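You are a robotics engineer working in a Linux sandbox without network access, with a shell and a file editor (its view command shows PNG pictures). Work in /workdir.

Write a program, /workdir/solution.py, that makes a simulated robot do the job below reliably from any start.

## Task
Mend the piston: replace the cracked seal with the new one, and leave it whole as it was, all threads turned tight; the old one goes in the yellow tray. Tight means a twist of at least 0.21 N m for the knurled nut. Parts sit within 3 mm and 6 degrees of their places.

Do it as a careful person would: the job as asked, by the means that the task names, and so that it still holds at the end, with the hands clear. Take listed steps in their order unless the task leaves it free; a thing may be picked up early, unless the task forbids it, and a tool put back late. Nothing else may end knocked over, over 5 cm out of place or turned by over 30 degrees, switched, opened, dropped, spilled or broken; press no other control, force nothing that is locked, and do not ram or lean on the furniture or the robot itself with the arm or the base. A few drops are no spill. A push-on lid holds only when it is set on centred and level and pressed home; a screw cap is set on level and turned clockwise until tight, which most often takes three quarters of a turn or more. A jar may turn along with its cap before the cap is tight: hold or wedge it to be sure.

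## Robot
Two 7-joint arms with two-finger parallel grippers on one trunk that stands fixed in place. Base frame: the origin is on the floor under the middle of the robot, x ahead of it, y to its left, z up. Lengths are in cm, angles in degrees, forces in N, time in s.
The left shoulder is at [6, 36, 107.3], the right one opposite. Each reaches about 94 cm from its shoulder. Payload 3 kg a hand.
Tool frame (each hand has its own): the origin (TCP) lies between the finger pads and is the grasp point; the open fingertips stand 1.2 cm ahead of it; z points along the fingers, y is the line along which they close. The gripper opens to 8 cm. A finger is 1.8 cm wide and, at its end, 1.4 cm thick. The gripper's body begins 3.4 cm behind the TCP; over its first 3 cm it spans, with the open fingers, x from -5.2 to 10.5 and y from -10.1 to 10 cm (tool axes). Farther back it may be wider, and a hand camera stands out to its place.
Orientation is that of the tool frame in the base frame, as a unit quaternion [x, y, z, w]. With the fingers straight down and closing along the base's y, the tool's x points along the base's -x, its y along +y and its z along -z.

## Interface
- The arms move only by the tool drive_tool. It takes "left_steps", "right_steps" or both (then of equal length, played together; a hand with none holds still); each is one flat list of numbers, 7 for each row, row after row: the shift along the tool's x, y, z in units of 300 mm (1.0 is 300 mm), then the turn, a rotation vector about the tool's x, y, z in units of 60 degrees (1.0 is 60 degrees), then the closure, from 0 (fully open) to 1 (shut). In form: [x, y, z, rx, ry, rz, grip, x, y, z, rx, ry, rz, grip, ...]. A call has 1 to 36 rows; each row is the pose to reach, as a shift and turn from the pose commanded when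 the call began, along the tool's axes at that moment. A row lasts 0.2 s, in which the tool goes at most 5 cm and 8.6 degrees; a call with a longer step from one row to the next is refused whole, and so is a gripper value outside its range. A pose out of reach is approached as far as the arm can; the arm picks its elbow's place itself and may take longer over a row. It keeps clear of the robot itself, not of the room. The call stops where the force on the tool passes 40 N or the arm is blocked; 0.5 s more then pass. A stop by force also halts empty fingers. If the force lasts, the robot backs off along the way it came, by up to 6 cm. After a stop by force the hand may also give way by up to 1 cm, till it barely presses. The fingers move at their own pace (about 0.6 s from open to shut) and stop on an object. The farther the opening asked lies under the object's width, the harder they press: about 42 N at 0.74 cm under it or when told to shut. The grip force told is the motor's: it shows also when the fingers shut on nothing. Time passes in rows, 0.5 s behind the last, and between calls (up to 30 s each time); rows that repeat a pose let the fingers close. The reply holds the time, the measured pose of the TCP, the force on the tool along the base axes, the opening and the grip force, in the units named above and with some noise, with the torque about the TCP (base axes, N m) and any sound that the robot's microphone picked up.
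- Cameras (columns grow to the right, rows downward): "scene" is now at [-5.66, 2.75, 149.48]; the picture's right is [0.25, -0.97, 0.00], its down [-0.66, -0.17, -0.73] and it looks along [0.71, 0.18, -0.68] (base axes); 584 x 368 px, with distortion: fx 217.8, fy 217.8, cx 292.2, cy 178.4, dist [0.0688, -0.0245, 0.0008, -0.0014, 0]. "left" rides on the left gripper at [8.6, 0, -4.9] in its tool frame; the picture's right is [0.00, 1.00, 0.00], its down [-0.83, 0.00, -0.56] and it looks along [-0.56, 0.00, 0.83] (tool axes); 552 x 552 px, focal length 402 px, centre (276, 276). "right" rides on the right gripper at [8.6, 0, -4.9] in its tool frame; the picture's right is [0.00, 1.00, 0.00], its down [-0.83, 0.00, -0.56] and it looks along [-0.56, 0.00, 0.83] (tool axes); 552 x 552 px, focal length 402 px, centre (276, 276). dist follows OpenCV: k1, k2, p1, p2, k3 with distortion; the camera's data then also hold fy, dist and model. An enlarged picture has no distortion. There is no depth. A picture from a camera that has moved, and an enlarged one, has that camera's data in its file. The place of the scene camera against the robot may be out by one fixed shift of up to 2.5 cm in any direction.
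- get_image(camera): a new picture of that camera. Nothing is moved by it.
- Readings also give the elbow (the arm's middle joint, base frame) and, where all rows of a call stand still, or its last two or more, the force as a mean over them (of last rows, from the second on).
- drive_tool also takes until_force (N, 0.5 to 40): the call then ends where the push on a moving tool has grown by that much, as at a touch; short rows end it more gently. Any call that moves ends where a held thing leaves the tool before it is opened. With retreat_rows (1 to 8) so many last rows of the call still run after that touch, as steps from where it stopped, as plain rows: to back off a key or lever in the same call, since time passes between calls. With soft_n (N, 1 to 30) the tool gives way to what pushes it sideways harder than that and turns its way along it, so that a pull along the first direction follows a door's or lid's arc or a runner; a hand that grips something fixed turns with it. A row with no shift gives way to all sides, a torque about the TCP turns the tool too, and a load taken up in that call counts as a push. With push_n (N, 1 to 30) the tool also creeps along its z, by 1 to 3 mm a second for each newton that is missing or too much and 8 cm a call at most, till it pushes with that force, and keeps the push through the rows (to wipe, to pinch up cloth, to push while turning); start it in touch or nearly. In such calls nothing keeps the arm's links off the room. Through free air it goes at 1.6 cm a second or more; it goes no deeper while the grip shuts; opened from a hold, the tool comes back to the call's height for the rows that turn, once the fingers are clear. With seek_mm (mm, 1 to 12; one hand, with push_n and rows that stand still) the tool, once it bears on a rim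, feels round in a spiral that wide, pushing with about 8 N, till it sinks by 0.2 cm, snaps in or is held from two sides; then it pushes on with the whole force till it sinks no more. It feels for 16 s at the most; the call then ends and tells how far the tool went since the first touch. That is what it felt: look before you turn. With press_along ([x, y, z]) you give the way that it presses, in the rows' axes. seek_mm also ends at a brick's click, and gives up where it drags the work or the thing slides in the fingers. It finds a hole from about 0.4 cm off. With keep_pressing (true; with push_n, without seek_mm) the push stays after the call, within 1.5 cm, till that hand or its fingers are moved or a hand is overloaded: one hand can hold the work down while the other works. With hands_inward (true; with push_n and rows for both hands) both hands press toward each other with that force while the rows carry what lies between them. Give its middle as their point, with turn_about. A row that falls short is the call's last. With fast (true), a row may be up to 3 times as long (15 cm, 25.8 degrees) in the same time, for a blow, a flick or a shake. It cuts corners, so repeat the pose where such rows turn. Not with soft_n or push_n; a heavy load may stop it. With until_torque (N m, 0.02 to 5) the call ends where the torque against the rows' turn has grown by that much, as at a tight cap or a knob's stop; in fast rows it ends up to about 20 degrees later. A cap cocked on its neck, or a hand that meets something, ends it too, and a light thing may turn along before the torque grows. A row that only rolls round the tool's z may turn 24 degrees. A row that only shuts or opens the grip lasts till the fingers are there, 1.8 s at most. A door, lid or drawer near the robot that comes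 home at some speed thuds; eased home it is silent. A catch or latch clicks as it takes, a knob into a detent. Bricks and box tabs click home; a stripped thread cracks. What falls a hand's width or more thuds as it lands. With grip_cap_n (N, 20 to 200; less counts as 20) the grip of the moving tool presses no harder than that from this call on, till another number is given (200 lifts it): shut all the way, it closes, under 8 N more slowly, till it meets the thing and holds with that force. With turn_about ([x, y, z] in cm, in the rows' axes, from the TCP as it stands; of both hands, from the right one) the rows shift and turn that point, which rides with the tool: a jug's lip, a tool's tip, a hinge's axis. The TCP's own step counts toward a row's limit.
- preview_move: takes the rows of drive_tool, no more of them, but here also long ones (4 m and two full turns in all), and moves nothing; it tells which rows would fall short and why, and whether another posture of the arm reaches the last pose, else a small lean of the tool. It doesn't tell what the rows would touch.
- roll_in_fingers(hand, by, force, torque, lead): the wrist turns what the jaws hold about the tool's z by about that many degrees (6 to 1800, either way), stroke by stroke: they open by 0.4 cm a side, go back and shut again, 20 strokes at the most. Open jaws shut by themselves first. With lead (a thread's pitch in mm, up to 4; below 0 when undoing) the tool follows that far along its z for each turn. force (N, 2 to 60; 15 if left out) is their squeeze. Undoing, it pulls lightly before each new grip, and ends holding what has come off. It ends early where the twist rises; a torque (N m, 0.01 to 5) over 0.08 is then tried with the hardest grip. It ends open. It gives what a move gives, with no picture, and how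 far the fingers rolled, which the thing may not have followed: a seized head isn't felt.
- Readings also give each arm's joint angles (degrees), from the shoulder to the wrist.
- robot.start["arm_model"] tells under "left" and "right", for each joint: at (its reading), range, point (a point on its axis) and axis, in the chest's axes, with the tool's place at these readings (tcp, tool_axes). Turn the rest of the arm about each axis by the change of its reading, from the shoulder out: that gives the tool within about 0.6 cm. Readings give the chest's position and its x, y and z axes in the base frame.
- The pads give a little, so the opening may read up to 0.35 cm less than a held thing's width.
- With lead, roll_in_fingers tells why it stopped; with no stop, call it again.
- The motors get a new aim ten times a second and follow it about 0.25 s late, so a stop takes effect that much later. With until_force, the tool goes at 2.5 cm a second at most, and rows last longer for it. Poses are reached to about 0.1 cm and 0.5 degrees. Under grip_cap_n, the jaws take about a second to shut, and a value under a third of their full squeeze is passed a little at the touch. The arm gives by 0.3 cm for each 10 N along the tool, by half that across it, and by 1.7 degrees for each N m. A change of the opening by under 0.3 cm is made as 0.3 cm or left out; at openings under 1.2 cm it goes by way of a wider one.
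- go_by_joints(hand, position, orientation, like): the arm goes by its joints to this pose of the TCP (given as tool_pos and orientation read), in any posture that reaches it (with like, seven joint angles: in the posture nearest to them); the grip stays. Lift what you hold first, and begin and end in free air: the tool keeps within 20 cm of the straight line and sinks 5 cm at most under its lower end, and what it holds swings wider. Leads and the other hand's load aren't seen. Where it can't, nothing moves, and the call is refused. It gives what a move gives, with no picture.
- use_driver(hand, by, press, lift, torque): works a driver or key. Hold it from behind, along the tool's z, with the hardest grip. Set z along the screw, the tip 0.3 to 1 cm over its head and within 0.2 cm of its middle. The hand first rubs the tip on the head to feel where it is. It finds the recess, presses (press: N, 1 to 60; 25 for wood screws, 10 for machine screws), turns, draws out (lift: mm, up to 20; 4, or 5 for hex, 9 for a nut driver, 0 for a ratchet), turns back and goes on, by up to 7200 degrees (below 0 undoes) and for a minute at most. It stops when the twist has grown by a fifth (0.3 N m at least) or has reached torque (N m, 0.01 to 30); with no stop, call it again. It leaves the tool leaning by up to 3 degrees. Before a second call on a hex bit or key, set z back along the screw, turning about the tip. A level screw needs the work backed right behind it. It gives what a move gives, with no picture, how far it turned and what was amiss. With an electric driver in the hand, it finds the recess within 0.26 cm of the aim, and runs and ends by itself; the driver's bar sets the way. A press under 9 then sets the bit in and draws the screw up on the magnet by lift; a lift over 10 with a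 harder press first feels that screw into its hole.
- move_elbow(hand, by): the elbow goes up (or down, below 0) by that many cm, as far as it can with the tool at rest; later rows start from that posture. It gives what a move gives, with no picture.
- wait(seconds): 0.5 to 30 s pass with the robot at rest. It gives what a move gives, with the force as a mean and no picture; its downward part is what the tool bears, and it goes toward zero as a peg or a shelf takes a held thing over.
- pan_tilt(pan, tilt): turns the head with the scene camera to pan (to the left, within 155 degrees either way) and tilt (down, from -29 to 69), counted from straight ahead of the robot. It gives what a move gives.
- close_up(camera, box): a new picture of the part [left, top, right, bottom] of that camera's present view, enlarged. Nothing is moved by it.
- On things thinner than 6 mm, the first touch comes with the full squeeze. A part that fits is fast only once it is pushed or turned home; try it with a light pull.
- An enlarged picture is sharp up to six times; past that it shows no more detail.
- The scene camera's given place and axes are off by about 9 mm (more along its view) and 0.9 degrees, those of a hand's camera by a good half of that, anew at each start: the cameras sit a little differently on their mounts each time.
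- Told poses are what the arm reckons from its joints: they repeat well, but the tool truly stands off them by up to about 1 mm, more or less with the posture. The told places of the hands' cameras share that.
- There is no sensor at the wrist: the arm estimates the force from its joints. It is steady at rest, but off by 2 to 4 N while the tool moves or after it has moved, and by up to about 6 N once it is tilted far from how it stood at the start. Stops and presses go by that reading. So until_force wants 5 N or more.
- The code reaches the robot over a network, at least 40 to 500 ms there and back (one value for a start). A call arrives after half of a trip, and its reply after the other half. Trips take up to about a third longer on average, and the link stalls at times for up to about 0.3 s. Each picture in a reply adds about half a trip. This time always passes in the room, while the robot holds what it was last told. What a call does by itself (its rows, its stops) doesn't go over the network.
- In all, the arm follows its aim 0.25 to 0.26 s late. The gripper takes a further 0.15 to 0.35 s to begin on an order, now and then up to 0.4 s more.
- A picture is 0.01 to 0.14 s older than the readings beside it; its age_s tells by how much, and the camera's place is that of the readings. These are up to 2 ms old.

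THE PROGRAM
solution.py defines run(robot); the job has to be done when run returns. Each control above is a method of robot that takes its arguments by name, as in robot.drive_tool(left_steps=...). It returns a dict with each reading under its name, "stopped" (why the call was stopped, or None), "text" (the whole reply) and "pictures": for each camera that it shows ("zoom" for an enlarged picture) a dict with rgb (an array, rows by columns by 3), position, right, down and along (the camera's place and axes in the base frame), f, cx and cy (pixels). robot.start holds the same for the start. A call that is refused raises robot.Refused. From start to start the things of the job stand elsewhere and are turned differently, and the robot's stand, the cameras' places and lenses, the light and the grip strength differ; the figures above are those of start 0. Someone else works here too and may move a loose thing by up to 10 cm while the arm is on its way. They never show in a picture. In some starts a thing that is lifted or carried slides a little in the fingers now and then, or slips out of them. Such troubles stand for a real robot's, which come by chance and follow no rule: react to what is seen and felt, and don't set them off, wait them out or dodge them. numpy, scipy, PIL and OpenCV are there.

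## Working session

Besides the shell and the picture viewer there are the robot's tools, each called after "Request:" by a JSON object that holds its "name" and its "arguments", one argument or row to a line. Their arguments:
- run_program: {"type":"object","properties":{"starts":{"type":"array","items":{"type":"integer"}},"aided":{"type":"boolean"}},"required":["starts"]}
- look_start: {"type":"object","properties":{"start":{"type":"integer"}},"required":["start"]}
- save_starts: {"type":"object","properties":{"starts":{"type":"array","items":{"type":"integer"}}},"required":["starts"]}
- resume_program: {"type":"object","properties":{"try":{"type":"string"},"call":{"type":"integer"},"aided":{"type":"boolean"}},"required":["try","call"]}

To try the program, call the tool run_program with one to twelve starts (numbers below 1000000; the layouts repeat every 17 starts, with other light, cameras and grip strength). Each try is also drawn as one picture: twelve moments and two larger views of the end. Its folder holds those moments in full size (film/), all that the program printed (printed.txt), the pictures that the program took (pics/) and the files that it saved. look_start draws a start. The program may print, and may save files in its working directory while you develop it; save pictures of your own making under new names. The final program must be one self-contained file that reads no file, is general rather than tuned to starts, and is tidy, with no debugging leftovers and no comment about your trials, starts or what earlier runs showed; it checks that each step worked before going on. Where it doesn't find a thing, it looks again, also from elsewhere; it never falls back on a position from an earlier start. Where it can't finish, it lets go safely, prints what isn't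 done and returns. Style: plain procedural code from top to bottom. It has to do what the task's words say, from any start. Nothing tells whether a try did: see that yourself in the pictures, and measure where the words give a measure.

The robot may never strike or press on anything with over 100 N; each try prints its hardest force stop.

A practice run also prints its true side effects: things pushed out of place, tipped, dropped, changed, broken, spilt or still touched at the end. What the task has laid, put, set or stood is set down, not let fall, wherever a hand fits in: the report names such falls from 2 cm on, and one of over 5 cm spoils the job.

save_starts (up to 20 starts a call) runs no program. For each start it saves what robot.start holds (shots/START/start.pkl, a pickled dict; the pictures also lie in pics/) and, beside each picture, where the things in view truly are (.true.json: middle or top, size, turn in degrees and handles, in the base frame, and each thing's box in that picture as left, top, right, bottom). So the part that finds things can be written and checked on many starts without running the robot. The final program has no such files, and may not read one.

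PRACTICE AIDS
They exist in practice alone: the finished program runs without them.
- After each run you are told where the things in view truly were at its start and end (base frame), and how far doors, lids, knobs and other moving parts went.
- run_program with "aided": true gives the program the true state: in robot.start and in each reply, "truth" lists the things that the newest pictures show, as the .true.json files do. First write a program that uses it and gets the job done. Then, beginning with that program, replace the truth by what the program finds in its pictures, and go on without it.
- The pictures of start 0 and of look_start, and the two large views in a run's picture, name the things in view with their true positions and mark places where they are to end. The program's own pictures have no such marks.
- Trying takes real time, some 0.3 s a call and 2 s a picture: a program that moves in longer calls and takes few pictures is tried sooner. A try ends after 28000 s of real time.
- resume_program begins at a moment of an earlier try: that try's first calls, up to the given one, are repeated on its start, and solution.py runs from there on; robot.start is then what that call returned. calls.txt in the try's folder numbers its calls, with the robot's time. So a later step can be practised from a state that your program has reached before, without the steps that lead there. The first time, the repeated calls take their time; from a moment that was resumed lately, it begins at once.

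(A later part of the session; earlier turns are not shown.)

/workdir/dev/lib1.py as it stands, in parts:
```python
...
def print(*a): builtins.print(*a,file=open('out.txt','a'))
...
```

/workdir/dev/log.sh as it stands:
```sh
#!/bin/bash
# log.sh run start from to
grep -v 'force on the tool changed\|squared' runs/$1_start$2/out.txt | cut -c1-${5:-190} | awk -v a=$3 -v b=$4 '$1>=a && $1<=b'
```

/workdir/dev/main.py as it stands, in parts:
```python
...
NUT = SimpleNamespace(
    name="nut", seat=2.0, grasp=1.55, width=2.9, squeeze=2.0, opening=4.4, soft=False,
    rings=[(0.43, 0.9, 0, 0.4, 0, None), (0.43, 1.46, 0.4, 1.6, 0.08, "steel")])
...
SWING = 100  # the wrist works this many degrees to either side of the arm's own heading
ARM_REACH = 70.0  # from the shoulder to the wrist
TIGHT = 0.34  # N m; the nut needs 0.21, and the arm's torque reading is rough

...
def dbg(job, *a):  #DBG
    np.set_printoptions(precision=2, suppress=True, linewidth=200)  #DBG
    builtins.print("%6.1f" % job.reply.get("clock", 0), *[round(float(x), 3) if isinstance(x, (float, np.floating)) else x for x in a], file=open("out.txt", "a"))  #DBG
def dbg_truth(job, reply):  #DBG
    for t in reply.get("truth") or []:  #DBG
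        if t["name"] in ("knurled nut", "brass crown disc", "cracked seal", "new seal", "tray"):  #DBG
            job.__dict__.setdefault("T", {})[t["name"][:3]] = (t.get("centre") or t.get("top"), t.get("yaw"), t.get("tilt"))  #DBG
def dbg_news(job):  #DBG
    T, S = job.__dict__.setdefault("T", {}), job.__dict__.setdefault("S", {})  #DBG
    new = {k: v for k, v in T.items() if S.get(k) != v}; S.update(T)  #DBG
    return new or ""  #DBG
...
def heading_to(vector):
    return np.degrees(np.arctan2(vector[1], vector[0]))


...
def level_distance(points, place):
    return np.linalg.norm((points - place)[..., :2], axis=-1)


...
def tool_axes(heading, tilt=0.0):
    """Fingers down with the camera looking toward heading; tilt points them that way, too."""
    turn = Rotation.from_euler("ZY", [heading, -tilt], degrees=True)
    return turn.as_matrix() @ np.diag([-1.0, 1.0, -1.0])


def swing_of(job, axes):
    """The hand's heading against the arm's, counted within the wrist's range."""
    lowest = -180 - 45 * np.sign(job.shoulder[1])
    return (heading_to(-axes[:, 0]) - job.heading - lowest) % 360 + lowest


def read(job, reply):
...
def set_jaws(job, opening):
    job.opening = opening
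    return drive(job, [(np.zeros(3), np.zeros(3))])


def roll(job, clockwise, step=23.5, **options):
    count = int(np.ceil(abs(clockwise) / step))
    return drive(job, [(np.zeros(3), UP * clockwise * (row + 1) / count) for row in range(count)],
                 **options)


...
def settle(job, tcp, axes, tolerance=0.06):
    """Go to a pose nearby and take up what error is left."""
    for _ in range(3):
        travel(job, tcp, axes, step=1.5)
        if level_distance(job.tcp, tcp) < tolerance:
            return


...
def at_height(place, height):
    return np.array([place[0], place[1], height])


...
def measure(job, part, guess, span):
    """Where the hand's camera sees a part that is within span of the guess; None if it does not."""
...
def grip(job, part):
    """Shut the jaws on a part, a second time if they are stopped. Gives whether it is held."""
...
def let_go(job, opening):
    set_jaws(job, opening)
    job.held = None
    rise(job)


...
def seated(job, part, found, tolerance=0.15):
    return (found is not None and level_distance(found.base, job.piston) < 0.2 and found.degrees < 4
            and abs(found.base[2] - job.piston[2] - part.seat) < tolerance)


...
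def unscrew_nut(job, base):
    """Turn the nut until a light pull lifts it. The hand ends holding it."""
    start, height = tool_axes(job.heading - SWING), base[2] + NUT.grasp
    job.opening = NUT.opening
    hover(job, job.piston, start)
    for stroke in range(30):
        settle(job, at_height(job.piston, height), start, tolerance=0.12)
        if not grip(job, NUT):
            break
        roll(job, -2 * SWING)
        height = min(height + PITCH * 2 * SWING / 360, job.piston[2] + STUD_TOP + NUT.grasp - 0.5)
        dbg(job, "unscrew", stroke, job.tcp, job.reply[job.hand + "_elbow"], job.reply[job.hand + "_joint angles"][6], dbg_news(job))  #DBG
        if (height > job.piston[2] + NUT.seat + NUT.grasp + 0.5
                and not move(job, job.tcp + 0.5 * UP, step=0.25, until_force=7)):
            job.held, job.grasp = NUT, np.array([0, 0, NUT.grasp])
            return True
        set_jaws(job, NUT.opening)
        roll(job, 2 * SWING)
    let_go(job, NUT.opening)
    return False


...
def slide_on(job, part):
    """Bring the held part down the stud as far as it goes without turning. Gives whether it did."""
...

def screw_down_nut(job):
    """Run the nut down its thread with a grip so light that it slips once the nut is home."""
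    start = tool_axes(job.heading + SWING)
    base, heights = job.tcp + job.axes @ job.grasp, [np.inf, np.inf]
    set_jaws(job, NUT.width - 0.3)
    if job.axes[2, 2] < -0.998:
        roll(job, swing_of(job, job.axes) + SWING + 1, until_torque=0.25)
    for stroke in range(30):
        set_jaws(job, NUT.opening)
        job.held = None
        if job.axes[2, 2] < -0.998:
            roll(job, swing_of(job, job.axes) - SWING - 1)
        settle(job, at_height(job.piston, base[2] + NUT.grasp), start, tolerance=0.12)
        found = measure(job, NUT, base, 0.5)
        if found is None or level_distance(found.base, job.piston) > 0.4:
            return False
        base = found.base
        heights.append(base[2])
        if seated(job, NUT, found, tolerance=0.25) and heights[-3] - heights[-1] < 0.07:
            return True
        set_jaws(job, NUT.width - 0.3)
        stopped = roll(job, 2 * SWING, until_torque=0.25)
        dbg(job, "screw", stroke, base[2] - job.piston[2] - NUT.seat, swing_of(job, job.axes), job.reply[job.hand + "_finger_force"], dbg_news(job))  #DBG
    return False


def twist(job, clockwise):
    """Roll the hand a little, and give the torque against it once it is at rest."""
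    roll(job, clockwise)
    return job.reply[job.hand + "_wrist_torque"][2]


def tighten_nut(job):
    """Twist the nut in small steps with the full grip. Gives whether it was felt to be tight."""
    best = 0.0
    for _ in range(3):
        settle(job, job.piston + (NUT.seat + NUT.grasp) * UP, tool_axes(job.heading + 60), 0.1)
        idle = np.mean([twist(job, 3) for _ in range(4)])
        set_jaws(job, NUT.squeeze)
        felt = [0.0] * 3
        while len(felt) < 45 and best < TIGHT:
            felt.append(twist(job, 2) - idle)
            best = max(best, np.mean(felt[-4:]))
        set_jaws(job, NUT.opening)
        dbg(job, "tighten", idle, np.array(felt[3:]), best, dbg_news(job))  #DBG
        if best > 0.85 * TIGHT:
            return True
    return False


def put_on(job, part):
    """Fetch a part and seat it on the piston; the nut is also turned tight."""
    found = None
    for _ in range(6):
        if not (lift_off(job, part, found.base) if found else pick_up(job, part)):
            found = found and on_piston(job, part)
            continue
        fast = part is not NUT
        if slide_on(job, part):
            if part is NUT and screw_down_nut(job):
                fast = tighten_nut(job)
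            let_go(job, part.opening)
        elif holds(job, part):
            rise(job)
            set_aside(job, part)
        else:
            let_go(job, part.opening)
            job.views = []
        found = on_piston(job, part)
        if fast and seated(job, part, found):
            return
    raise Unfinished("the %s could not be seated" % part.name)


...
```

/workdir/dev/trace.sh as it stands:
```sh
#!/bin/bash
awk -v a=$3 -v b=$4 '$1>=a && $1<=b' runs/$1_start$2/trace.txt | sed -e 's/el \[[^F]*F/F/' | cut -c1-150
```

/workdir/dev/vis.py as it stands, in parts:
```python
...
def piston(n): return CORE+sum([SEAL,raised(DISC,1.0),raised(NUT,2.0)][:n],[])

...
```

```bash
cd /workdir; dev/log.sh 019 116 300 740 150 | grep -v "gripped nut\|  @" | sed -e 's/off \[[^]]*\]//' | cut -c1-135
```

```text
 301.8   fit 23 nut [70.73 14.73 74.2 ]  lean 0.602 q 0.578 
 307.9   fit 24 nut [70.75 14.69 74.02]  lean 0.758 q 0.706 
 318.2   fit 25 nut [75.23 23.74 86.6 ]  lean 0.463 q 0.712 {'knu': ([75.3, 23.7, 87.5], -36.0, 0)}
 323.3 slid nut [75.33 23.74 85.98] -0.112 
 331.2   fit 26 nut [75.29 23.71 84.22]  lean 0.226 q 0.753 {'knu': ([75.3, 23.7, 85.1], 150.0, 0)}
 335.9 screw 0 0.599 -100.531 20.3 {'knu': ([75.3, 23.7, 85.0], -39.0, 0)}
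 341.2   fit 27 nut [75.29 23.72 84.13]  lean 0.142 q 0.752 
 344.9 screw 1 0.517 -100.371 20.0 {'knu': ([75.3, 23.7, 85.0], 121.0, 0)}
 349.7   fit 28 nut [75.27 23.71 84.07]  lean 0.191 q 0.737 
 354.2 screw 2 0.455 -100.85 19.3 {'knu': ([75.3, 23.7, 84.9], -75.0, 0)}
 359.0   fit 29 nut [75.28 23.71 84.02]  lean 0.185 q 0.747 {'knu': ([75.3, 23.7, 84.9], -76.0, 0)}
 362.8 screw 3 0.408 -100.118 19.8 {'knu': ([75.3, 23.7, 84.8], 85.0, 0)}
 367.3   fit 30 nut [75.28 23.69 83.94]  lean 0.041 q 0.728 
 371.1 screw 4 0.326 -100.784 18.4 {'knu': ([75.3, 23.7, 84.7], -111.0, 0)}
 375.5   fit 31 nut [75.28 23.7  83.87]  lean 0.175 q 0.74 
 380.4 screw 5 0.251 -101.357 20.3 {'knu': ([75.3, 23.7, 84.7], 48.0, 0)}
 384.9   fit 32 nut [75.27 23.7  83.79]  lean 0.07 q 0.754 
 388.7 screw 6 0.175 -100.436 17.9 {'knu': ([75.3, 23.7, 84.6], -147.0, 0)}
 393.5   fit 33 nut [75.28 23.72 83.74]  lean 0.257 q 0.731 
 396.1 screw 7 0.123 54.551 20.0 
 399.0   fit 34 nut [75.27 23.71 83.74]  lean 0.334 q 0.736 
 438.0 tighten -0.055 [ 0.12  0.    0.   -0.12  0.04 -0.12  0.07  0.06 -0.03 -0.03 -0.06  0.04 -0.06 -0.05 -0.07 -0.02  0.04 -0.21 -0. 
 478.1 tighten -0.002 [ 0.08 -0.03  0.07 -0.01 -0.03 -0.18 -0.11  0.04 -0.09 -0.06 -0.02 -0.01  0.02 -0.01 -0.09 -0.08 -0.05  0.09 -0.0
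 518.5 tighten -0.048 [ 0.09 -0.07 -0.    0.03  0.09  0.02  0.03 -0.02  0.06  0.04 -0.01  0.1   0.04 -0.03  0.01 -0.    0.14  0.02 -0.0
 521.4   fit 35 nut [75.24 23.77 83.74]  lean 0.332 q 0.653 
 529.8 unscrew 0 [75.31 23.65 85.41] [32.11, 27.32, 124.8] 92.3 {'knu': ([75.3, 23.7, 84.6], 119.0, 0)}
 538.0 unscrew 1 [75.3  23.73 85.42] [32.09, 27.29, 124.89] 92.6 {'knu': ([75.3, 23.7, 84.6], -42.0, 0)}
 546.4 unscrew 2 [75.32 23.71 85.49] [32.11, 27.29, 124.88] 92.4 {'knu': ([75.3, 23.7, 84.7], 162.0, 0)}
 554.1 unscrew 3 [75.31 23.62 85.48] [32.1, 27.4, 124.88] 92.1 {'knu': ([75.3, 23.7, 84.8], 2.0, 0)}
 562.6 unscrew 4 [75.33 23.72 85.66] [32.12, 27.41, 125.0] 92.3 {'knu': ([75.3, 23.7, 84.9], -161.0, 0)}
 571.7 unscrew 5 [75.3  23.73 85.72] [32.07, 27.48, 125.0] 92.1 {'knu': ([75.3, 23.7, 84.9], 39.0, 0)}
 580.9 unscrew 6 [75.31 23.67 85.74] [32.0, 27.39, 125.01] 93.1 {'knu': ([75.3, 23.7, 85.0], -125.0, 0)}
 589.8 unscrew 7 [75.31 23.64 85.83] [32.0, 27.39, 125.0] 92.9 {'knu': ([75.3, 23.7, 85.1], 75.0, 0)}
 599.5 unscrew 8 [75.3  23.7  85.93] [32.0, 27.51, 125.11] 92.7 {'knu': ([75.3, 23.7, 85.1], -89.0, 0)}
 608.7 unscrew 9 [75.31 23.73 85.92] [32.11, 27.5, 125.0] 92.7 {'knu': ([75.3, 23.7, 85.2], 111.0, 1)}
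 611.5 drawn off nut [75.28 23.71 88.27] 2.93 38.0 {'knu': ([75.3, 23.7, 87.5], 111.0, 1)}
 612.5   fit 36 nut [75.19 23.78 86.56]  lean 0.454 q 0.702 {'knu': ([75.2, 23.7, 87.5], 111.0, 1)}
 616.6 slid nut [75.31 23.66 85.94] -0.133 
 624.7   fit 37 nut [75.27 23.67 84.23]  lean 0.136 q 0.749 {'knu': ([75.3, 23.7, 85.1], -90.0, 0)}
 629.5 screw 0 0.613 -100.531 20.5 {'knu': ([75.3, 23.7, 85.0], 70.0, 0)}
 634.6   fit 38 nut [75.28 23.7  84.15]  lean 0.087 q 0.733 
 638.4 screw 1 0.529 -100.944 19.5 {'knu': ([75.3, 23.7, 84.9], -131.0, 0)}
 643.0   fit 39 nut [75.28 23.72 84.06]  lean 0.05 q 0.74 {'knu': ([75.3, 23.7, 84.9], -130.0, 0)}
 647.1 screw 2 0.446 -99.958 18.5 {'knu': ([75.3, 23.7, 84.9], 33.0, 0)}
 651.3   fit 40 nut [75.28 23.7  83.99]  lean 0.043 q 0.731 
 655.0 screw 3 0.372 -100.531 20.1 {'knu': ([75.3, 23.7, 84.8], -167.0, 0)}
 659.6   fit 41 nut [75.28 23.71 83.95]  lean 0.12 q 0.767 
 663.3 screw 4 0.329 -100.023 17.9 {'knu': ([75.3, 23.7, 84.7], -3.0, 0)}
 667.7   fit 42 nut [75.27 23.69 83.86]  lean 0.124 q 0.743 
 671.8 screw 5 0.243 -100.689 20.6 {'knu': ([75.3, 23.7, 84.7], 157.0, 0)}
 676.3   fit 43 nut [75.28 23.73 83.8 ]  lean 0.112 q 0.752 
 680.0 screw 6 0.184 -101.103 18.9 {'knu': ([75.3, 23.7, 84.6], -40.0, 0)}
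 684.2   fit 44 nut [75.26 23.74 83.72]  lean 0.309 q 0.746 
 688.0 screw 7 0.102 -100.371 20.1 {'knu': ([75.3, 23.7, 84.5], 120.0, 0)}
 693.3   fit 45 nut [75.27 23.71 83.67]  lean 0.095 q 0.742 
 697.4 screw 8 0.049 -100.944 18.4 {'knu': ([75.3, 23.7, 84.5], -75.0, 0)}
 702.0   fit 46 nut [75.3  23.71 83.58]  lean 0.076 q 0.741 
 706.5 screw 9 -0.032 -100.437 18.1 {'knu': ([75.3, 23.7, 84.4], 98.0, 0)}
 710.9   fit 47 nut [75.26 23.71 83.53]  lean 0.245 q 0.707 
 713.7 screw 10 -0.082 61.276 18.4 
 716.8   fit 48 nut [75.27 23.69 83.54]  lean 0.273 q 0.734 
 733.2 tighten -0.088 [ 0.31  0.22  0.26  0.16  0.13  0.01  0.04 -0.01  0.17  0.45  0.48  0.47] 0.39 {'knu': ([75.3, 23.7, 84.4], 87.0,
 736.1   fit 49 nut [75.25 23.71 83.61]  lean 0.095 q 0.678 
 739.4 END 
```

```bash
cd /workdir; dev/log.sh 019 109 280 420 230 | sed -e 's/off \[[^]]*\]//;s/F \[[^]]*\]//'; dev/log.sh 019 111 200 230 250| sed -e 's/off \[[^]]*\]//;s/F \[[^]]*\]//'; dev/log.sh 019 110 225 330 200| sed -e 's/off \[[^]]*\]//;s/F \[[^]]*\]//'
```

```text
 285.3   fit 16 new seal [61.4  27.03 74.04]  lean 0.182 q 0.608 
 292.0 gripped new seal [61.41 27.06 75.47] 3.62 3.4 {'new': ([61.4, 27.1, 74.5], -3.0, 0)}
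 294.4     @ [61.46 27.11 88.16]  Tz 0.07 w 3.54 0.0 ['heard: thud', 'stopped in row 8 (left hand): the held thing left the tool'] {'new': ([59.7, 26.0, 76.2], -68.0, 99)}
 298.4 NOT HELD new seal 3.54 0.0
 316.3 survey [71.79 27.16 81.66] 1650 214 {'new': ([57.7, 24.7, 74.5], -111.0, 180)}
 316.3 find new seal [58.04 24.66 74.06] 0.806 
 316.3 pick new seal [58.04 24.66 74.06] room 4.145 (-4, 0)
 320.4   fit 17 new seal [57.78 24.61 74.27]  lean 0.171 q 0.549 
 327.7   fit 18 new seal [57.77 24.65 74.09]  lean 0.151 q 0.608 
 337.3 gripped new seal [57.73 24.59 75.48] 3.6 3.0 {'new': ([57.7, 24.7, 74.5], -112.0, 180)}
 341.1     @ [69.1  26.71 88.23]  Tz -0.03 w 3.54 0.1 ['heard: thud', 'stopped in row 5 (left hand): the held thing left the tool'] {'new': ([65.4, 26.0, 74.9], -113.0, 170)}
 345.2 NOT HELD new seal 3.54 0.0
 348.1 NOT HELD new seal 3.54 0.0
 350.6   fit 19 new seal [71.8  27.12 82.13]  lean 1.565 q 0.0 {'new': ([65.3, 26.1, 74.5], -113.0, 180)}
 354.5   fit 20 new seal [71.72 27.16 82.18]  lean 1.958 q 0.0 
 372.6 survey [71.79 27.16 81.66] 1675 224 
 372.6 find new seal [65.29 25.91 74.06] 0.774 
 372.6 pick new seal [65.29 25.91 74.06] room 0.592 (18, 17)
 376.8   fit 21 new seal [65.34 26.06 74.3 ]  lean 0.233 q 0.582 
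 383.6   fit 22 new seal [65.33 26.08 74.08]  lean 0.165 q 0.616 
 390.7 gripped new seal [65.34 26.13 75.63] 3.6 2.9 {'new': ([65.3, 26.2, 74.5], -113.0, 180)}
 399.6   fit 23 new seal [71.78 27.24 83.63]  lean 0.15 q 0.587 {'new': ([71.7, 27.3, 84.2], -113.0, 180)}
 405.1 slid new seal [71.79 27.12 83.21] -0.078 {'new': ([71.8, 27.2, 82.1], -113.0, 180)}
 409.8   fit 24 new seal [71.8  27.15 81.67]  lean 0.1 q 0.58 {'new': ([71.7, 27.2, 82.1], -113.0, 180)}
 409.8 == refit the crown disc
 409.8 pick crown disc [71.69 39.11 74.06] room 2.216 (61, 0)
 414.2   fit 25 crown disc [71.73 39.11 74.31]  lean 0.254 q 0.451 
 201.5 drawn off crown disc [71.72 27.24 88.14] 4.05 29.0 {'bra': ([71.7, 27.3, 87.2], -45.0, 0)}
 201.5 spot 21 (np.float64(3.72), array([62.74, 33.25, 74.02]), -15, np.float64(2.13))
 209.4 free True
 211.3     @ [62.78 33.3  85.48]  Tz 0.13 w 3.21 0.1 ['heard: thud', 'stopped in row 6 (left hand): the held thing left the tool'] {'bra': ([62.6, 33.3, 75.3], -100.0, 0)}
 214.1 NOT HELD crown disc 3.21 0.1
 214.1 set down crown disc [62.76 33.29 85.49] 10.066 {'bra': ([62.6, 33.3, 74.5], -100.0, 0)}
 216.9 NOT HELD crown disc 3.21 0.0
 219.4   fit 13 crown disc [62.63 33.29 74.27]  lean 0.195 q 0.64 
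 219.4 == lay the old seal in the tray
 219.4 tray [77.49 11.25 74.42] 20 0.944 
 221.8   fit 14 old seal [71.74 27.29 81.67]  lean 0.135 q 0.52 
 221.8 tray plan [77.49 11.25 74.42] 20 room 1.474 (-31, 0)
 227.4   fit 13 crown disc [ 59.66 -23.01  74.29]  lean 0.631 q 0.414 
 227.4 == lay the old seal in the tray
 227.4 tray [ 76.81 -36.76  74.42] 155 0.919 
 229.6   fit 14 old seal [ 70.11 -21.54  81.62]  lean 0.291 q 0.56 
 229.6 tray plan [ 76.81 -36.76  74.42] 155 room 1.91 (27, 0)
 238.4 gripped old seal [ 70.1  -21.44  82.37] 4.28 41.3 {'cra': ([70.1, -21.5, 82.1], -90.0, 0)}
 240.5     @ [ 70.12 -21.55  86.16]  Tz -0.05 w 2.91 12.2 ['stopped in row 8 (right hand): the held thing left the tool'] {'cra': ([70.1, -21.6, 85.7], -90.0, 0)}
 242.4 drawn off old seal [ 70.12 -21.56  88.21] 3.56 0.1 {'cra': ([69.8, -21.2, 82.7], -86.0, 19)}
 245.2 NOT HELD old seal 3.56 0.0
 264.5 survey [ 70.06 -21.51  81.62] 1667 215 
 264.5 tray [ 76.81 -36.76  74.42] 155 0.919 
 267.3   fit 15 old seal [ 70.18 -21.06  81.59]  lean 1.627 q 0.366 
 267.3 tray plan [ 76.81 -36.76  74.42] 155 room 1.91 (27, 0)
 278.1 gripped old seal [ 70.23 -21.15  82.38] 4.28 41.1 {'cra': ([69.9, -21.5, 82.8], -90.0, 18)}
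 283.7 drawn off old seal [ 70.19 -21.16  82.62] 4.27 41.2 
 303.8 survey [ 70.06 -21.51  81.62] 1638 211 {'cra': ([70.0, -21.5, 82.1], -89.0, 0)}
 303.8 tray [ 76.81 -36.76  74.42] 155 0.921 
 306.7   fit 16 old seal [ 70.09 -21.53  81.64]  lean 0.217 q 0.55 
 306.7 tray plan [ 76.81 -36.76  74.42] 155 room 1.863 (77, 0)
 318.2 gripped old seal [ 70.06 -21.52  82.34] 4.3 41.5 {'cra': ([70.1, -21.5, 82.2], -89.0, 1)}
 320.2     @ [ 70.05 -21.53  86.07]  Tz -0.02 w 3.42 4.1 ['stopped in row 8 (right hand): the held thing left the tool'] {'cra': ([70.1, -21.5, 85.7], -89.0, 1)}
 322.1 drawn off old seal [ 70.06 -21.47  88.21] 3.42 5.1 {'cra': ([70.1, -21.4, 87.9], -89.0, 1)}
 322.1 tray plan [ 76.81 -36.76  74.42] 155 room 1.863 (77, 0)
 324.2 tray seen [ 76.81 -37.01  74.42] 155 0.902 {'cra': ([76.8, -36.8, 87.9], -89.0, 1)}
```

```bash
cd /workdir; dev/log.sh 019 105 520 590 130 | grep "screw\|fit\|tighten"; awk '$2>553 && $2<572' runs/019_start105/calls.txt | tr '\n' ';'; dev/trace.sh 019 105 553 572 | cut -c1-125
```

```text
 522.1 screw 8 0.057 -100.496 18.1 {'knu': ([70.0, -21.5, 84.5], -144.0, 0)}
 527.4   fit 37 nut [ 69.98 -21.48  83.63] off [-0.03 -0.02 -0.07] lean 0.309 q 0.716 
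 532.1 screw 9 -0.013 -100.659 17.9 {'knu': ([70.0, -21.5, 84.4], 20.0, 0)}
 537.4   fit 38 nut [ 69.98 -21.46  83.56] off [-0.    0.03 -0.07] lean 0.376 q 0.704 
 541.3 screw 10 -0.082 9.382 15.7 
 545.9   fit 39 nut [ 69.98 -21.46  83.54] off [ 0.   -0.01 -0.01] lean 0.286 q 0.711 
 550.3 screw 11 -0.095 12.193 21.5 
 554.6   fit 40 nut [ 70.   -21.46  83.54] off [0.01 0.   0.  ] lean 0.171 q 0.718 
 586.3 tighten 0.238 [ 0.18  0.24  0.27  0.29  0.27  0.2   0.1   0.12  0.08  0.    0.   -0.05 -0.05  0.29  0.34  0.29  0.29  0.3  
313 553.3 s drive_tool;314 554.6 s drive_tool;315 554.9 s close_up;316 557.4 s drive_tool;317 558.4 s drive_tool;318 559.4 s drive_tool;319 560.4 s drive_tool;320 561.4 s drive_tool;321 563.0 s drive_tool;322 564.1 s drive_tool;323 565.2 s drive_tool;324 566.2 s drive_tool;325 567.2 s drive_tool;326 568.2 s drive_tool;327 569.3 s drive_tool;328 570.3 s drive_tool;329 571.4 s drive_tool; 553.3 r [ 70.02 -21.44  85.1 ] sw 101 F [-0.6, -0.2, 1.4] T [0.09, -0.23, 0.23] w 4.36 0.0 
 554.6 r [ 69.94 -21.49  85.09] sw 100 F [-0.6, 1.9, 1.9] T [-0.12, -0.17, 0.19] w 4.36 0.0 
 557.4 r [ 70.   -21.46  85.16] sw 60 F [-0.8, 0.7, 1.8] T [-0.05, -0.09, 0.25] w 4.36 0.1 
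 558.4 r [ 69.99 -21.42  85.13] sw 57 F [-1.2, -0.1, 0.7] T [0.06, -0.15, 0.16] w 4.36 0.1 
 559.4 r [ 69.99 -21.42  85.14] sw 54 F [-0.7, 1.0, 1.9] T [0.04, -0.13, 0.28] w 4.36 0.1 
 560.4 r [ 70.   -21.46  85.13] sw 51 F [-0.5, 0.1, 1.0] T [0.12, -0.15, 0.28] w 4.36 0.1 
 561.4 r [ 69.99 -21.44  85.13] sw 48 F [-0.1, 0.2, 0.5] T [0.04, -0.15, 0.23] w 4.36 0.1 
 563.0 r [ 70.01 -21.46  85.13] sw 48 F [-1.5, -1.0, 2.4] T [-0.01, -0.22, 0.34] w 2.93 36.2 
 564.1 r [ 70.01 -21.46  85.13] sw 46 F [1.3, 0.1, 0.6] T [0.06, -0.1, 0.42] w 2.93 36.1 
 565.2 r [ 70.01 -21.46  85.13] sw 45 F [-1.9, -0.5, 0.1] T [0.0, -0.54, 0.48] w 2.93 35.3 
 566.2 r [ 70.01 -21.46  85.13] sw 43 F [-0.1, 0.1, 0.3] T [0.04, -0.41, 0.51] w 2.93 36.0 
 567.2 r [ 70.01 -21.46  85.14] sw 41 F [-1.0, 0.0, 0.7] T [0.09, -0.26, 0.53] w 2.93 36.0 
 568.2 r [ 70.01 -21.46  85.14] sw 39 F [-1.3, -0.5, 0.0] T [0.09, -0.28, 0.51] w 2.93 35.8 
 569.3 r [ 70.02 -21.45  85.15] sw 36 F [-0.6, 0.0, 0.3] T [0.09, -0.24, 0.44] w 2.93 35.6 
 570.3 r [ 70.03 -21.44  85.15] sw 35 F [0.9, 1.0, 1.5] T [-0.03, -0.28, 0.34] w 2.93 36.7 
 571.4 r [ 70.04 -21.44  85.15] sw 33 F [-1.0, 0.9, 1.3] T [-0.05, -0.29, 0.36] w 2.93 35.0 
```

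```bash
cd /workdir; cat > /tmp/exp.py <<'EOF'

def run(robot):
    job = SimpleNamespace(robot=robot, reply=robot.start, opening=4.4, heading=0.0, piston=np.array([70,-21.46,81.6]),
                          mount=np.zeros(6), held=None, views=[], left_at={}, mistaken=[])
    job.hand="right"; job.shoulder=np.array([6,-36,107.3]); job.heading=heading_to(job.piston-job.shoulder); read(job, robot.start)
    robot.get_image(camera="right")
    def sweep(name,n,step):
        out=[]
        for k in range(n):
            t=twist(job,step)
            out.append("%.0f/%.0f/%.2f"%(swing_of(job,job.axes),job.T["knu"][1],t)+("!"+job.reply["text"].split("heard")[1][:12] if "heard" in job.reply["text"] else ""))
        print(name," ".join(out))
    sweep("idle",4,3)
    set_jaws(job,2.0); sweep("hard",40,2)
    set_jaws(job,4.4); roll(job,-30); sweep("idle-",4,-3)
    set_jaws(job,2.0); sweep("undo",25,-2)
    set_jaws(job,4.4); roll(job,-10); sweep("idle",3,3)
    set_jaws(job,2.0); sweep("hard",45,2)
EOF
cat dev/main.py /tmp/exp.py > solution.py
```

```text
(no output)
```

Request:
{"name": "resume_program", "arguments": {
  "try": "019_start105",
  "call": 316,
  "aided": true
}}

```text
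start 105: the program ran to its end; ended at 694 s after 129 calls; force stops 0; side effects: ps nut is still touched; picture: runs/020_start105/film.png
truly, at the start (base frame, cm): new seal middle [63.5, -15.9, 74.5], turned 161.0 degrees; brass crown disc middle [70.0, -21.5, 83.1], turned -90.0 degrees; knurled nut middle [70.0, -21.5, 84.4], turned -90.0 degrees; cracked seal middle [70.0, -21.5, 82.1], turned -90.0 degrees; tray top [61.7, -30.4, 74.4], turned -118.0 degrees; yellow tray middle [61.7, -30.4, 75.1], turned -118.0 degrees; brass pommel middle [57.8, 2.0, 74.9], turned -90.0 degrees; walnut tamper grip middle [64.0, 4.0, 75.8], turned -90.0 degrees
truly, at the end (base frame, cm): new seal middle [70.0, -21.5, 82.1], turned 161.0 degrees; brass crown disc middle [70.0, -21.6, 83.1], turned -76.0 degrees; knurled nut middle [70.0, -21.5, 84.4], turned -84.0 degrees; cracked seal middle [61.7, -30.4, 74.9], turned -90.0 degrees; tray top [61.6, -30.3, 74.4], turned -118.0 degrees; yellow tray middle [61.6, -30.3, 75.1], turned -118.0 degrees; leaflet middle [95.9, -24.7, 87.3], turned -110.0 degrees; blue levelling collar middle [71.8, 3.0, 74.5], turned -90.0 degrees; walnut tamper grip middle [64.0, 4.0, 75.8], turned -90.0 degrees; brass pommel middle [57.8, 2.0, 74.9], turned -90.0 degrees; tamping disc middle [80.5, 3.3, 77.7], turned -90.0 degrees
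idle 57/-68/0.23 54/-68/0.25 51/-68/0.23 48/-68/0.19
hard 47/-69/0.40 45/-71/0.57 43/-73/0.54 41/-74/0.65 39/-74/0.59 37/-75/0.42 35/-75/0.38 32/-75/0.38 30/-75/0.29 28/-75/0.30 26/-75/0.27 24/-75/0.23 22/-75/0.14 21/-75/0.59 19/-76/0.66 17/-78/0.70 15/-79/0.86 13/-81/0.77 11/-82/0.72 9/-83/0.60 7/-83/0.70 5/-83/0.66 3/-83/0.67 1/-84/0.62 -1/-84/0.55 -3/-84/0.55 -5/-84/0.60 -8/-84/0.57 -9/-84/0.54 -11/-84/0.51 -13/-84/0.41 -16/-84/0.35 -18/-84/0.30 -20/-84/0.26 -22/-84/0.16 -24/-84/0.51 -25/-84/0.68 -27/-85/0.81 -29/-85/0.79 -31/-85/0.66
idle- 1/-85/0.16 4/-85/0.13 7/-85/0.17 10/-85/0.16
undo 11/-85/-0.33 13/-84/-0.23 15/-82/-0.17 18/-80/-0.16 19/-78/-0.17 21/-76/0.05 24/-74/-0.14 26/-71/-0.11 28/-70/0.00 30/-67/-0.03 32/-65/0.04 34/-63/0.06 36/-61/0.05 38/-59/0.17 40/-57/0.19 42/-55/0.17 44/-53/0.13 46/-51/0.08 48/-49/0.14 50/-47/0.15 52/-45/0.06 54/-43/0.02 56/-41/0.09 58/-39/0.12 60/-37/0.20
idle 67/-37/0.16 64/-37/0.24 61/-37/0.27
hard 59/-38/0.27 57/-40/0.30 55/-42/0.32 53/-44/0.28 51/-46/0.29 49/-48/0.28 47/-50/0.24 45/-52/0.32 43/-54/0.41 41/-56/0.43 39/-58/0.42 37/-59/0.42 35/-61/0.34 33/-63/0.34 31/-65/0.40 29/-67/0.30 28/-69/0.38 25/-70/0.46 24/-72/0.54 22/-73/0.47 20/-75/0.47 18/-77/0.49 16/-78/0.53 14/-80/0.71 12/-81/0.77 10/-82/0.52 8/-82/0.66 6/-82/0.54 4/-82/0.54 2/-83/0.57 -0/-83/0.59 -2/-83/0.56 -4/-83/0.42 -6/-83/0.49 -8/-83/0.45 -11/-83/0.40 -13/-83/0.42 -15/-83/0.40 -17/-83/0.39 -19/-83/0.24 -21/-83/0.20 -23/-83/0.20 -24/-83/0.59 -26/-84/0.59 -28/-84/0.62
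```

```bash
cd /workdir; for d in runs/019_start* runs/015_start*; do echo -n "$(basename $d) $(awk '{for(i=1;i<=NF;i++) if($i=="w" && $(i+2)>m) m=$(i+2)} END{print m}' $d/trace.txt); "; done; echo; tail -3 runs/015_start53/out.txt | cut -c1-100; tail -12 runs/015_start53/calls.txt | tr '\n' ';'; tail -9 runs/015_start53/trace.txt | sed -e 's/el \[[^F]*F/F/' | cut -c1-120
cat > /tmp/exp.py <<'EOF'

def run(robot):
    job = SimpleNamespace(robot=robot, reply=robot.start, opening=4.4, heading=0.0, piston=np.array([75.33,23.67,81.6]),
                          mount=np.zeros(6), held=None, views=[], left_at={}, mistaken=[])
    job.hand="left"; job.shoulder=np.array([6,36,107.3]); job.heading=heading_to(job.piston-job.shoulder); read(job, robot.start)
    robot.get_image(camera="left")
    def sweep(name,n,step):
        out=[]
        for k in range(n):
            t=twist(job,step)
            out.append("%.0f/%.2f"%(job.T["knu"][1],t)+("!"+job.reply["text"].split("heard")[1][:12] if "heard" in job.reply["text"] else ""))
        print(name," ".join(out))
    set_jaws(job,4.4); sweep("idle",4,3)
    set_jaws(job,0.0); sweep("hard",60,2); print(job.reply["left_finger_force"])
    set_jaws(job,4.4)
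EOF
cat dev/main.py /tmp/exp.py > solution.py
```

```text
019_start105 37.6; 019_start106 44.0; 019_start107 43.9; 019_start108 39.0; 019_start109 37.4; 019_start110 42.2; 019_start111 35.5; 019_start112 41.3; 019_start113 45.4; 019_start114 43.5; 019_start115 44.1; 019_start116 41.0; 015_start10 41.0; 015_start12 37.6; 015_start14 35.3; 015_start15 37.6; 015_start16 35.3; 015_start20 40.0; 015_start34 44.1; 015_start35 35.8; 015_start53 44.5; 015_start6 36.5; 015_start71 37.0; 015_start89 45.0; 
 582.9 tighten 0.013 [0.18 0.15 0.04 0.18 0.28 0.37 0.24 0.35 0.38 0.44] 0.35 {'knu': ([75.3, 23.7, 
 586.1   fit 45 nut [75.33 23.7  83.6 ] off [-0.    0.03 -0.48] lean 0.492 q 0.7 
 589.6 END 
384 578.1 s drive_tool;385 579.0 s drive_tool;386 580.0 s drive_tool;387 580.8 s drive_tool;388 581.7 s drive_tool;389 582.9 s drive_tool;390 583.8 s drive_tool;391 585.0 s drive_tool;392 586.1 s drive_tool;393 586.2 s close_up;394 587.7 s drive_tool;395 589.6 s drive_tool; 580.0 l [75.33 23.67 85.14] sw 33 F [0.8, -1.9, -0.5] T [-0.1, 0.03, 0.36] w 2.88 40.7 
 580.8 l [75.33 23.67 85.15] sw 31 F [-1.4, -2.1, -0.6] T [0.23, 0.0, 0.39] w 2.9 41.0 
 581.7 l [75.34 23.67 85.15] sw 29 F [-1.0, 0.5, -0.1] T [0.05, 0.08, 0.45] w 2.9 41.7 
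 582.9 l [75.34 23.67 85.15] sw 28 F [-0.3, 0.8, -1.0] T [-0.05, 0.04, -0.06] w 4.4 0.1 
 583.8 l [75.34 23.67 85.15] sw 28 F [-0.2, 0.7, -1.0] T [-0.04, 0.05, -0.06] w 4.4 0.1 
 585.0 l [75.34 23.67 88.15] sw 28 F [0.1, -0.8, -0.6] T [0.0, 0.2, -0.01] w 4.4 0.1 
 586.1 l [75.35 23.67 88.15] sw 28 F [0.2, -0.8, -0.6] T [0.0, 0.21, -0.01] w 4.4 0.1 
 587.7 l [75.34 23.68 88.15] sw 28 F [0.8, -1.0, -0.4] T [0.05, 0.26, 0.0] w 5.61 0.1 
 589.6 l [ 63.57  25.87 102.25] sw 0 F [-1.2, -1.8, -1.9] T [0.26, -0.06, -0.07] w 5.61 0.0 
```

Request:
{"name": "resume_program", "arguments": {
  "try": "015_start53",
  "call": 389,
  "aided": true
}}

```text
start 53: the program ran to its end; ended at 641 s after 68 calls; force stops 1, the hardest at 40 N; side effects: none; picture: runs/021_start53/film.png
truly, at the start (base frame, cm): new seal middle [66.5, 16.2, 74.5], turned -137.0 degrees; brass crown disc middle [75.3, 23.7, 83.1], turned -45.0 degrees; knurled nut middle [75.3, 23.7, 84.4], turned -45.0 degrees; cracked seal middle [75.3, 23.7, 82.1], turned -45.0 degrees; tray top [67.4, 35.0, 74.4], turned 124.0 degrees; walnut tamper grip middle [53.0, 37.5, 75.8], turned -45.0 degrees; brass pommel middle [50.1, 31.7, 74.9], turned -45.0 degrees; blue levelling collar middle [59.3, 42.3, 74.5], turned -45.0 degrees; yellow tray middle [67.4, 35.0, 75.1], turned 124.0 degrees
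truly, at the end (base frame, cm): new seal middle [75.3, 23.6, 82.1], turned -138.0 degrees; brass crown disc middle [75.4, 23.7, 83.1], turned -45.0 degrees; knurled nut middle [75.3, 23.7, 84.4], turned -57.0 degrees; cracked seal middle [67.7, 35.0, 74.9], turned -45.0 degrees; tray top [67.6, 35.2, 74.4], turned 124.0 degrees; yellow tray middle [67.6, 35.2, 75.1], turned 124.0 degrees; leaflet middle [96.1, 40.2, 87.3], turned -39.0 degrees; blue levelling collar middle [59.3, 42.3, 74.5], turned -45.0 degrees; walnut tamper grip middle [53.0, 37.5, 75.8], turned -45.0 degrees; brass pommel middle [50.1, 31.7, 74.9], turned -45.0 degrees; tamping disc middle [65.2, 48.6, 77.7], turned -45.0 degrees; door middle [47.5, -54.6, 99.9], turned to 0.0 degrees (shut 0.0, open 100.0)
truly, parts that move: door turns from 0 (shut) to 100 (open) degrees: 0 at the start, 0 to 0 on the way, 0 at the end
idle -45/-0.05 -45/-0.05 -45/-0.04 -45/-0.04
hard -46/0.48 -46/0.39 -46/0.34 -46/0.33 -46/0.39 -46/0.26 -47/0.25 -47/0.25 -47/0.14 -47/0.09 -47/0.03 -47/0.21 -47/0.45 -47/0.56 -48/0.43 -50/0.58 -51/0.79 -51/0.66 -51/0.55 -52/0.65 -52/0.63 -52/0.49 -52/0.48 -52/0.38 -52/0.27 -52/0.29 -53/0.24 -53/0.29 -53/0.22 -53/0.19 -53/0.06 -53/0.03 -53/0.17 -53/0.45 -53/0.60 -53/0.72 -54/0.61 -54/0.53 -54/0.59 -54/0.52 -54/0.38 -55/0.30 -55/0.37 -55/0.31 -55/0.34 -55/0.19 -55/0.21 -55/0.11 -55/0.10 -55/-0.06 -55/-0.08 -55/-0.03 -55/0.34 -55/0.54 -55/0.65 -56/0.54 -56/0.65 -56/0.63 -56/0.51 -57/0.53
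45.3
```

```bash
cd /workdir; python - <<'EOF'
s=open('dev/main.py').read()
def rep(a,b,n=1):
    global s
    assert s.count(a)==n,(s.count(a),a)
    s=s.replace(a,b)
a=s.index("def screw_down_nut"); b=s.index("def put_on")
s=s[:a]+'''def twist(job, clockwise):
    """Roll the hand a little, and give the torque against it once it is at rest."""
    roll(job, clockwise)
    return job.reply[job.hand + "_wrist_torque"][2]


def tighten_nut(job):
    """Twist the nut in small steps with the full grip. Gives whether it was felt to be tight."""
    idle = np.mean([twist(job, 3) for _ in range(5)])
    set_jaws(job, NUT.squeeze)
    felt, best = [0.0] * 3, 0.0
    while len(felt) < 45 and best < FINGER_TIGHT:
        felt.append(twist(job, 2) - idle)
        best = max(best, np.mean(felt[-4:]))
    dbg(job, "tighten", round(best, 2), idle, np.array(felt[3:]), dbg_news(job))  #DBG
    return best > TIGHT_ENOUGH


def screw_on_nut(job):
    """Run the nut down with a light grip, then tighten it. Gives whether it is tight."""
    start = tool_axes(job.heading + SWING)
    base, heights = job.tcp + job.axes @ job.grasp, [np.inf, np.inf]
    set_jaws(job, NUT.width - 0.3)
    if job.axes[2, 2] < -0.998:
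        roll(job, swing_of(job, job.axes) + SWING + 1, until_torque=0.25)
    for stroke in range(30):
        set_jaws(job, NUT.opening)
        job.held = None
        if job.axes[2, 2] < -0.998:
            roll(job, swing_of(job, job.axes) - SWING - 1)
        settle(job, at_height(job.piston, base[2] + NUT.grasp), start, tolerance=0.12)
        found = measure(job, NUT, base, 0.5)
        if found is None or level_distance(found.base, job.piston) > 0.4:
            return False
        base = found.base
        heights.append(base[2])
        if seated(job, NUT, found, tolerance=0.25) and heights[-3] - heights[-1] < 0.04:
            roll(job, 40)
            settle(job, at_height(job.piston, job.tcp[2]), job.axes, tolerance=0.1)
            if tighten_nut(job):
                return True
            heights.append(np.inf)
        else:
            set_jaws(job, NUT.width - 0.3)
            roll(job, 2 * SWING, until_torque=0.25)
            dbg(job, "screw", stroke, base[2] - job.piston[2] - NUT.seat, swing_of(job, job.axes), job.reply[job.hand + "_finger_force"], dbg_news(job))  #DBG
    return False


'''+s[b:]
rep('''            heights.append(np.inf)
''','''            heights = [np.inf, np.inf]
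''')
rep('''        fast = part is not NUT
        if slide_on(job, part):
            if part is NUT and screw_down_nut(job):
                fast = tighten_nut(job)
            let_go(job, part.opening)
''','''        fast = part is not NUT
        if slide_on(job, part):
            fast = fast or screw_on_nut(job)
            let_go(job, part.opening)
''')
rep("TIGHT = 0.34  # N m; the nut needs 0.21, and the arm's torque reading is rough","# The nut needs 0.21 N m. The arm's torque reading is rough, so it is asked to show more.\nTIGHT_ENOUGH, FINGER_TIGHT = 0.3, 0.42")
rep("for stroke in range(30):\n        set_jaws(job, NUT.opening)","for stroke in range(30):\n        set_jaws(job, NUT.opening)")
open('dev/main.py','w').write(s)
EOF
cat > dev/drops.py <<'EOF'

# ---- practice only: open the jaws on purpose in some carrying moves
_drive = drive
_rng = np.random.default_rng()
_count = {}
P_DROP, MAX_DROPS = 0.22, {"nut": 3, "crown disc": 2, "old seal": 1, "new seal": 1}
def drive(job, rows, **options):
    part = job.held
    far = np.linalg.norm(rows[-1][0]) > 1.5
    high = part and max(job.tcp[2], job.tcp[2] + (job.axes @ rows[-1][0])[2]) > job.piston[2] + 5.5
    if high and far and "push_n" not in options and _count.get(part.name, 0) < MAX_DROPS[part.name] and _rng.random() < P_DROP:
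        z = [job.tcp[2] + (job.axes @ r[0])[2] for r in rows]
        ks = [k for k in range(len(rows)) if z[k] > job.piston[2] + 3.5]
        k = max(0, int(_rng.choice(ks)) - 1)
        _count[part.name] = _count.get(part.name, 0) + 1
        rows = rows[:k + 4]
        steps = [float(v) for i, (shift, turn) in enumerate(rows) for v in (*np.divide(shift, 30), *np.divide(turn, 60), 1 - (job.opening if i < k else part.opening + 0.5) / 8)]
        read(job, job.robot.drive_tool(**{job.hand + "_steps": steps}))
        _drive(job, [(np.zeros(3), np.zeros(3))] * 8)
        dbg_truth(job, job.robot.get_image(camera=job.hand))
        key = {"nut": "knu", "crown disc": "bra", "old seal": "cra", "new seal": "new"}[part.name]
        t = job.T.get(key)
        dbg(job, "DROP", part.name, "from", job.tcp - job.piston, "to", np.array(t[0]) - at_height(job.piston, job.table), t[1], "tilt", t[2])
        return "stopped: the held thing left the tool"
    return _drive(job, rows, **options)
EOF
cat dev/main.py dev/drops.py > solution.py; python -c "import solution"
```

```text
(no output)
```

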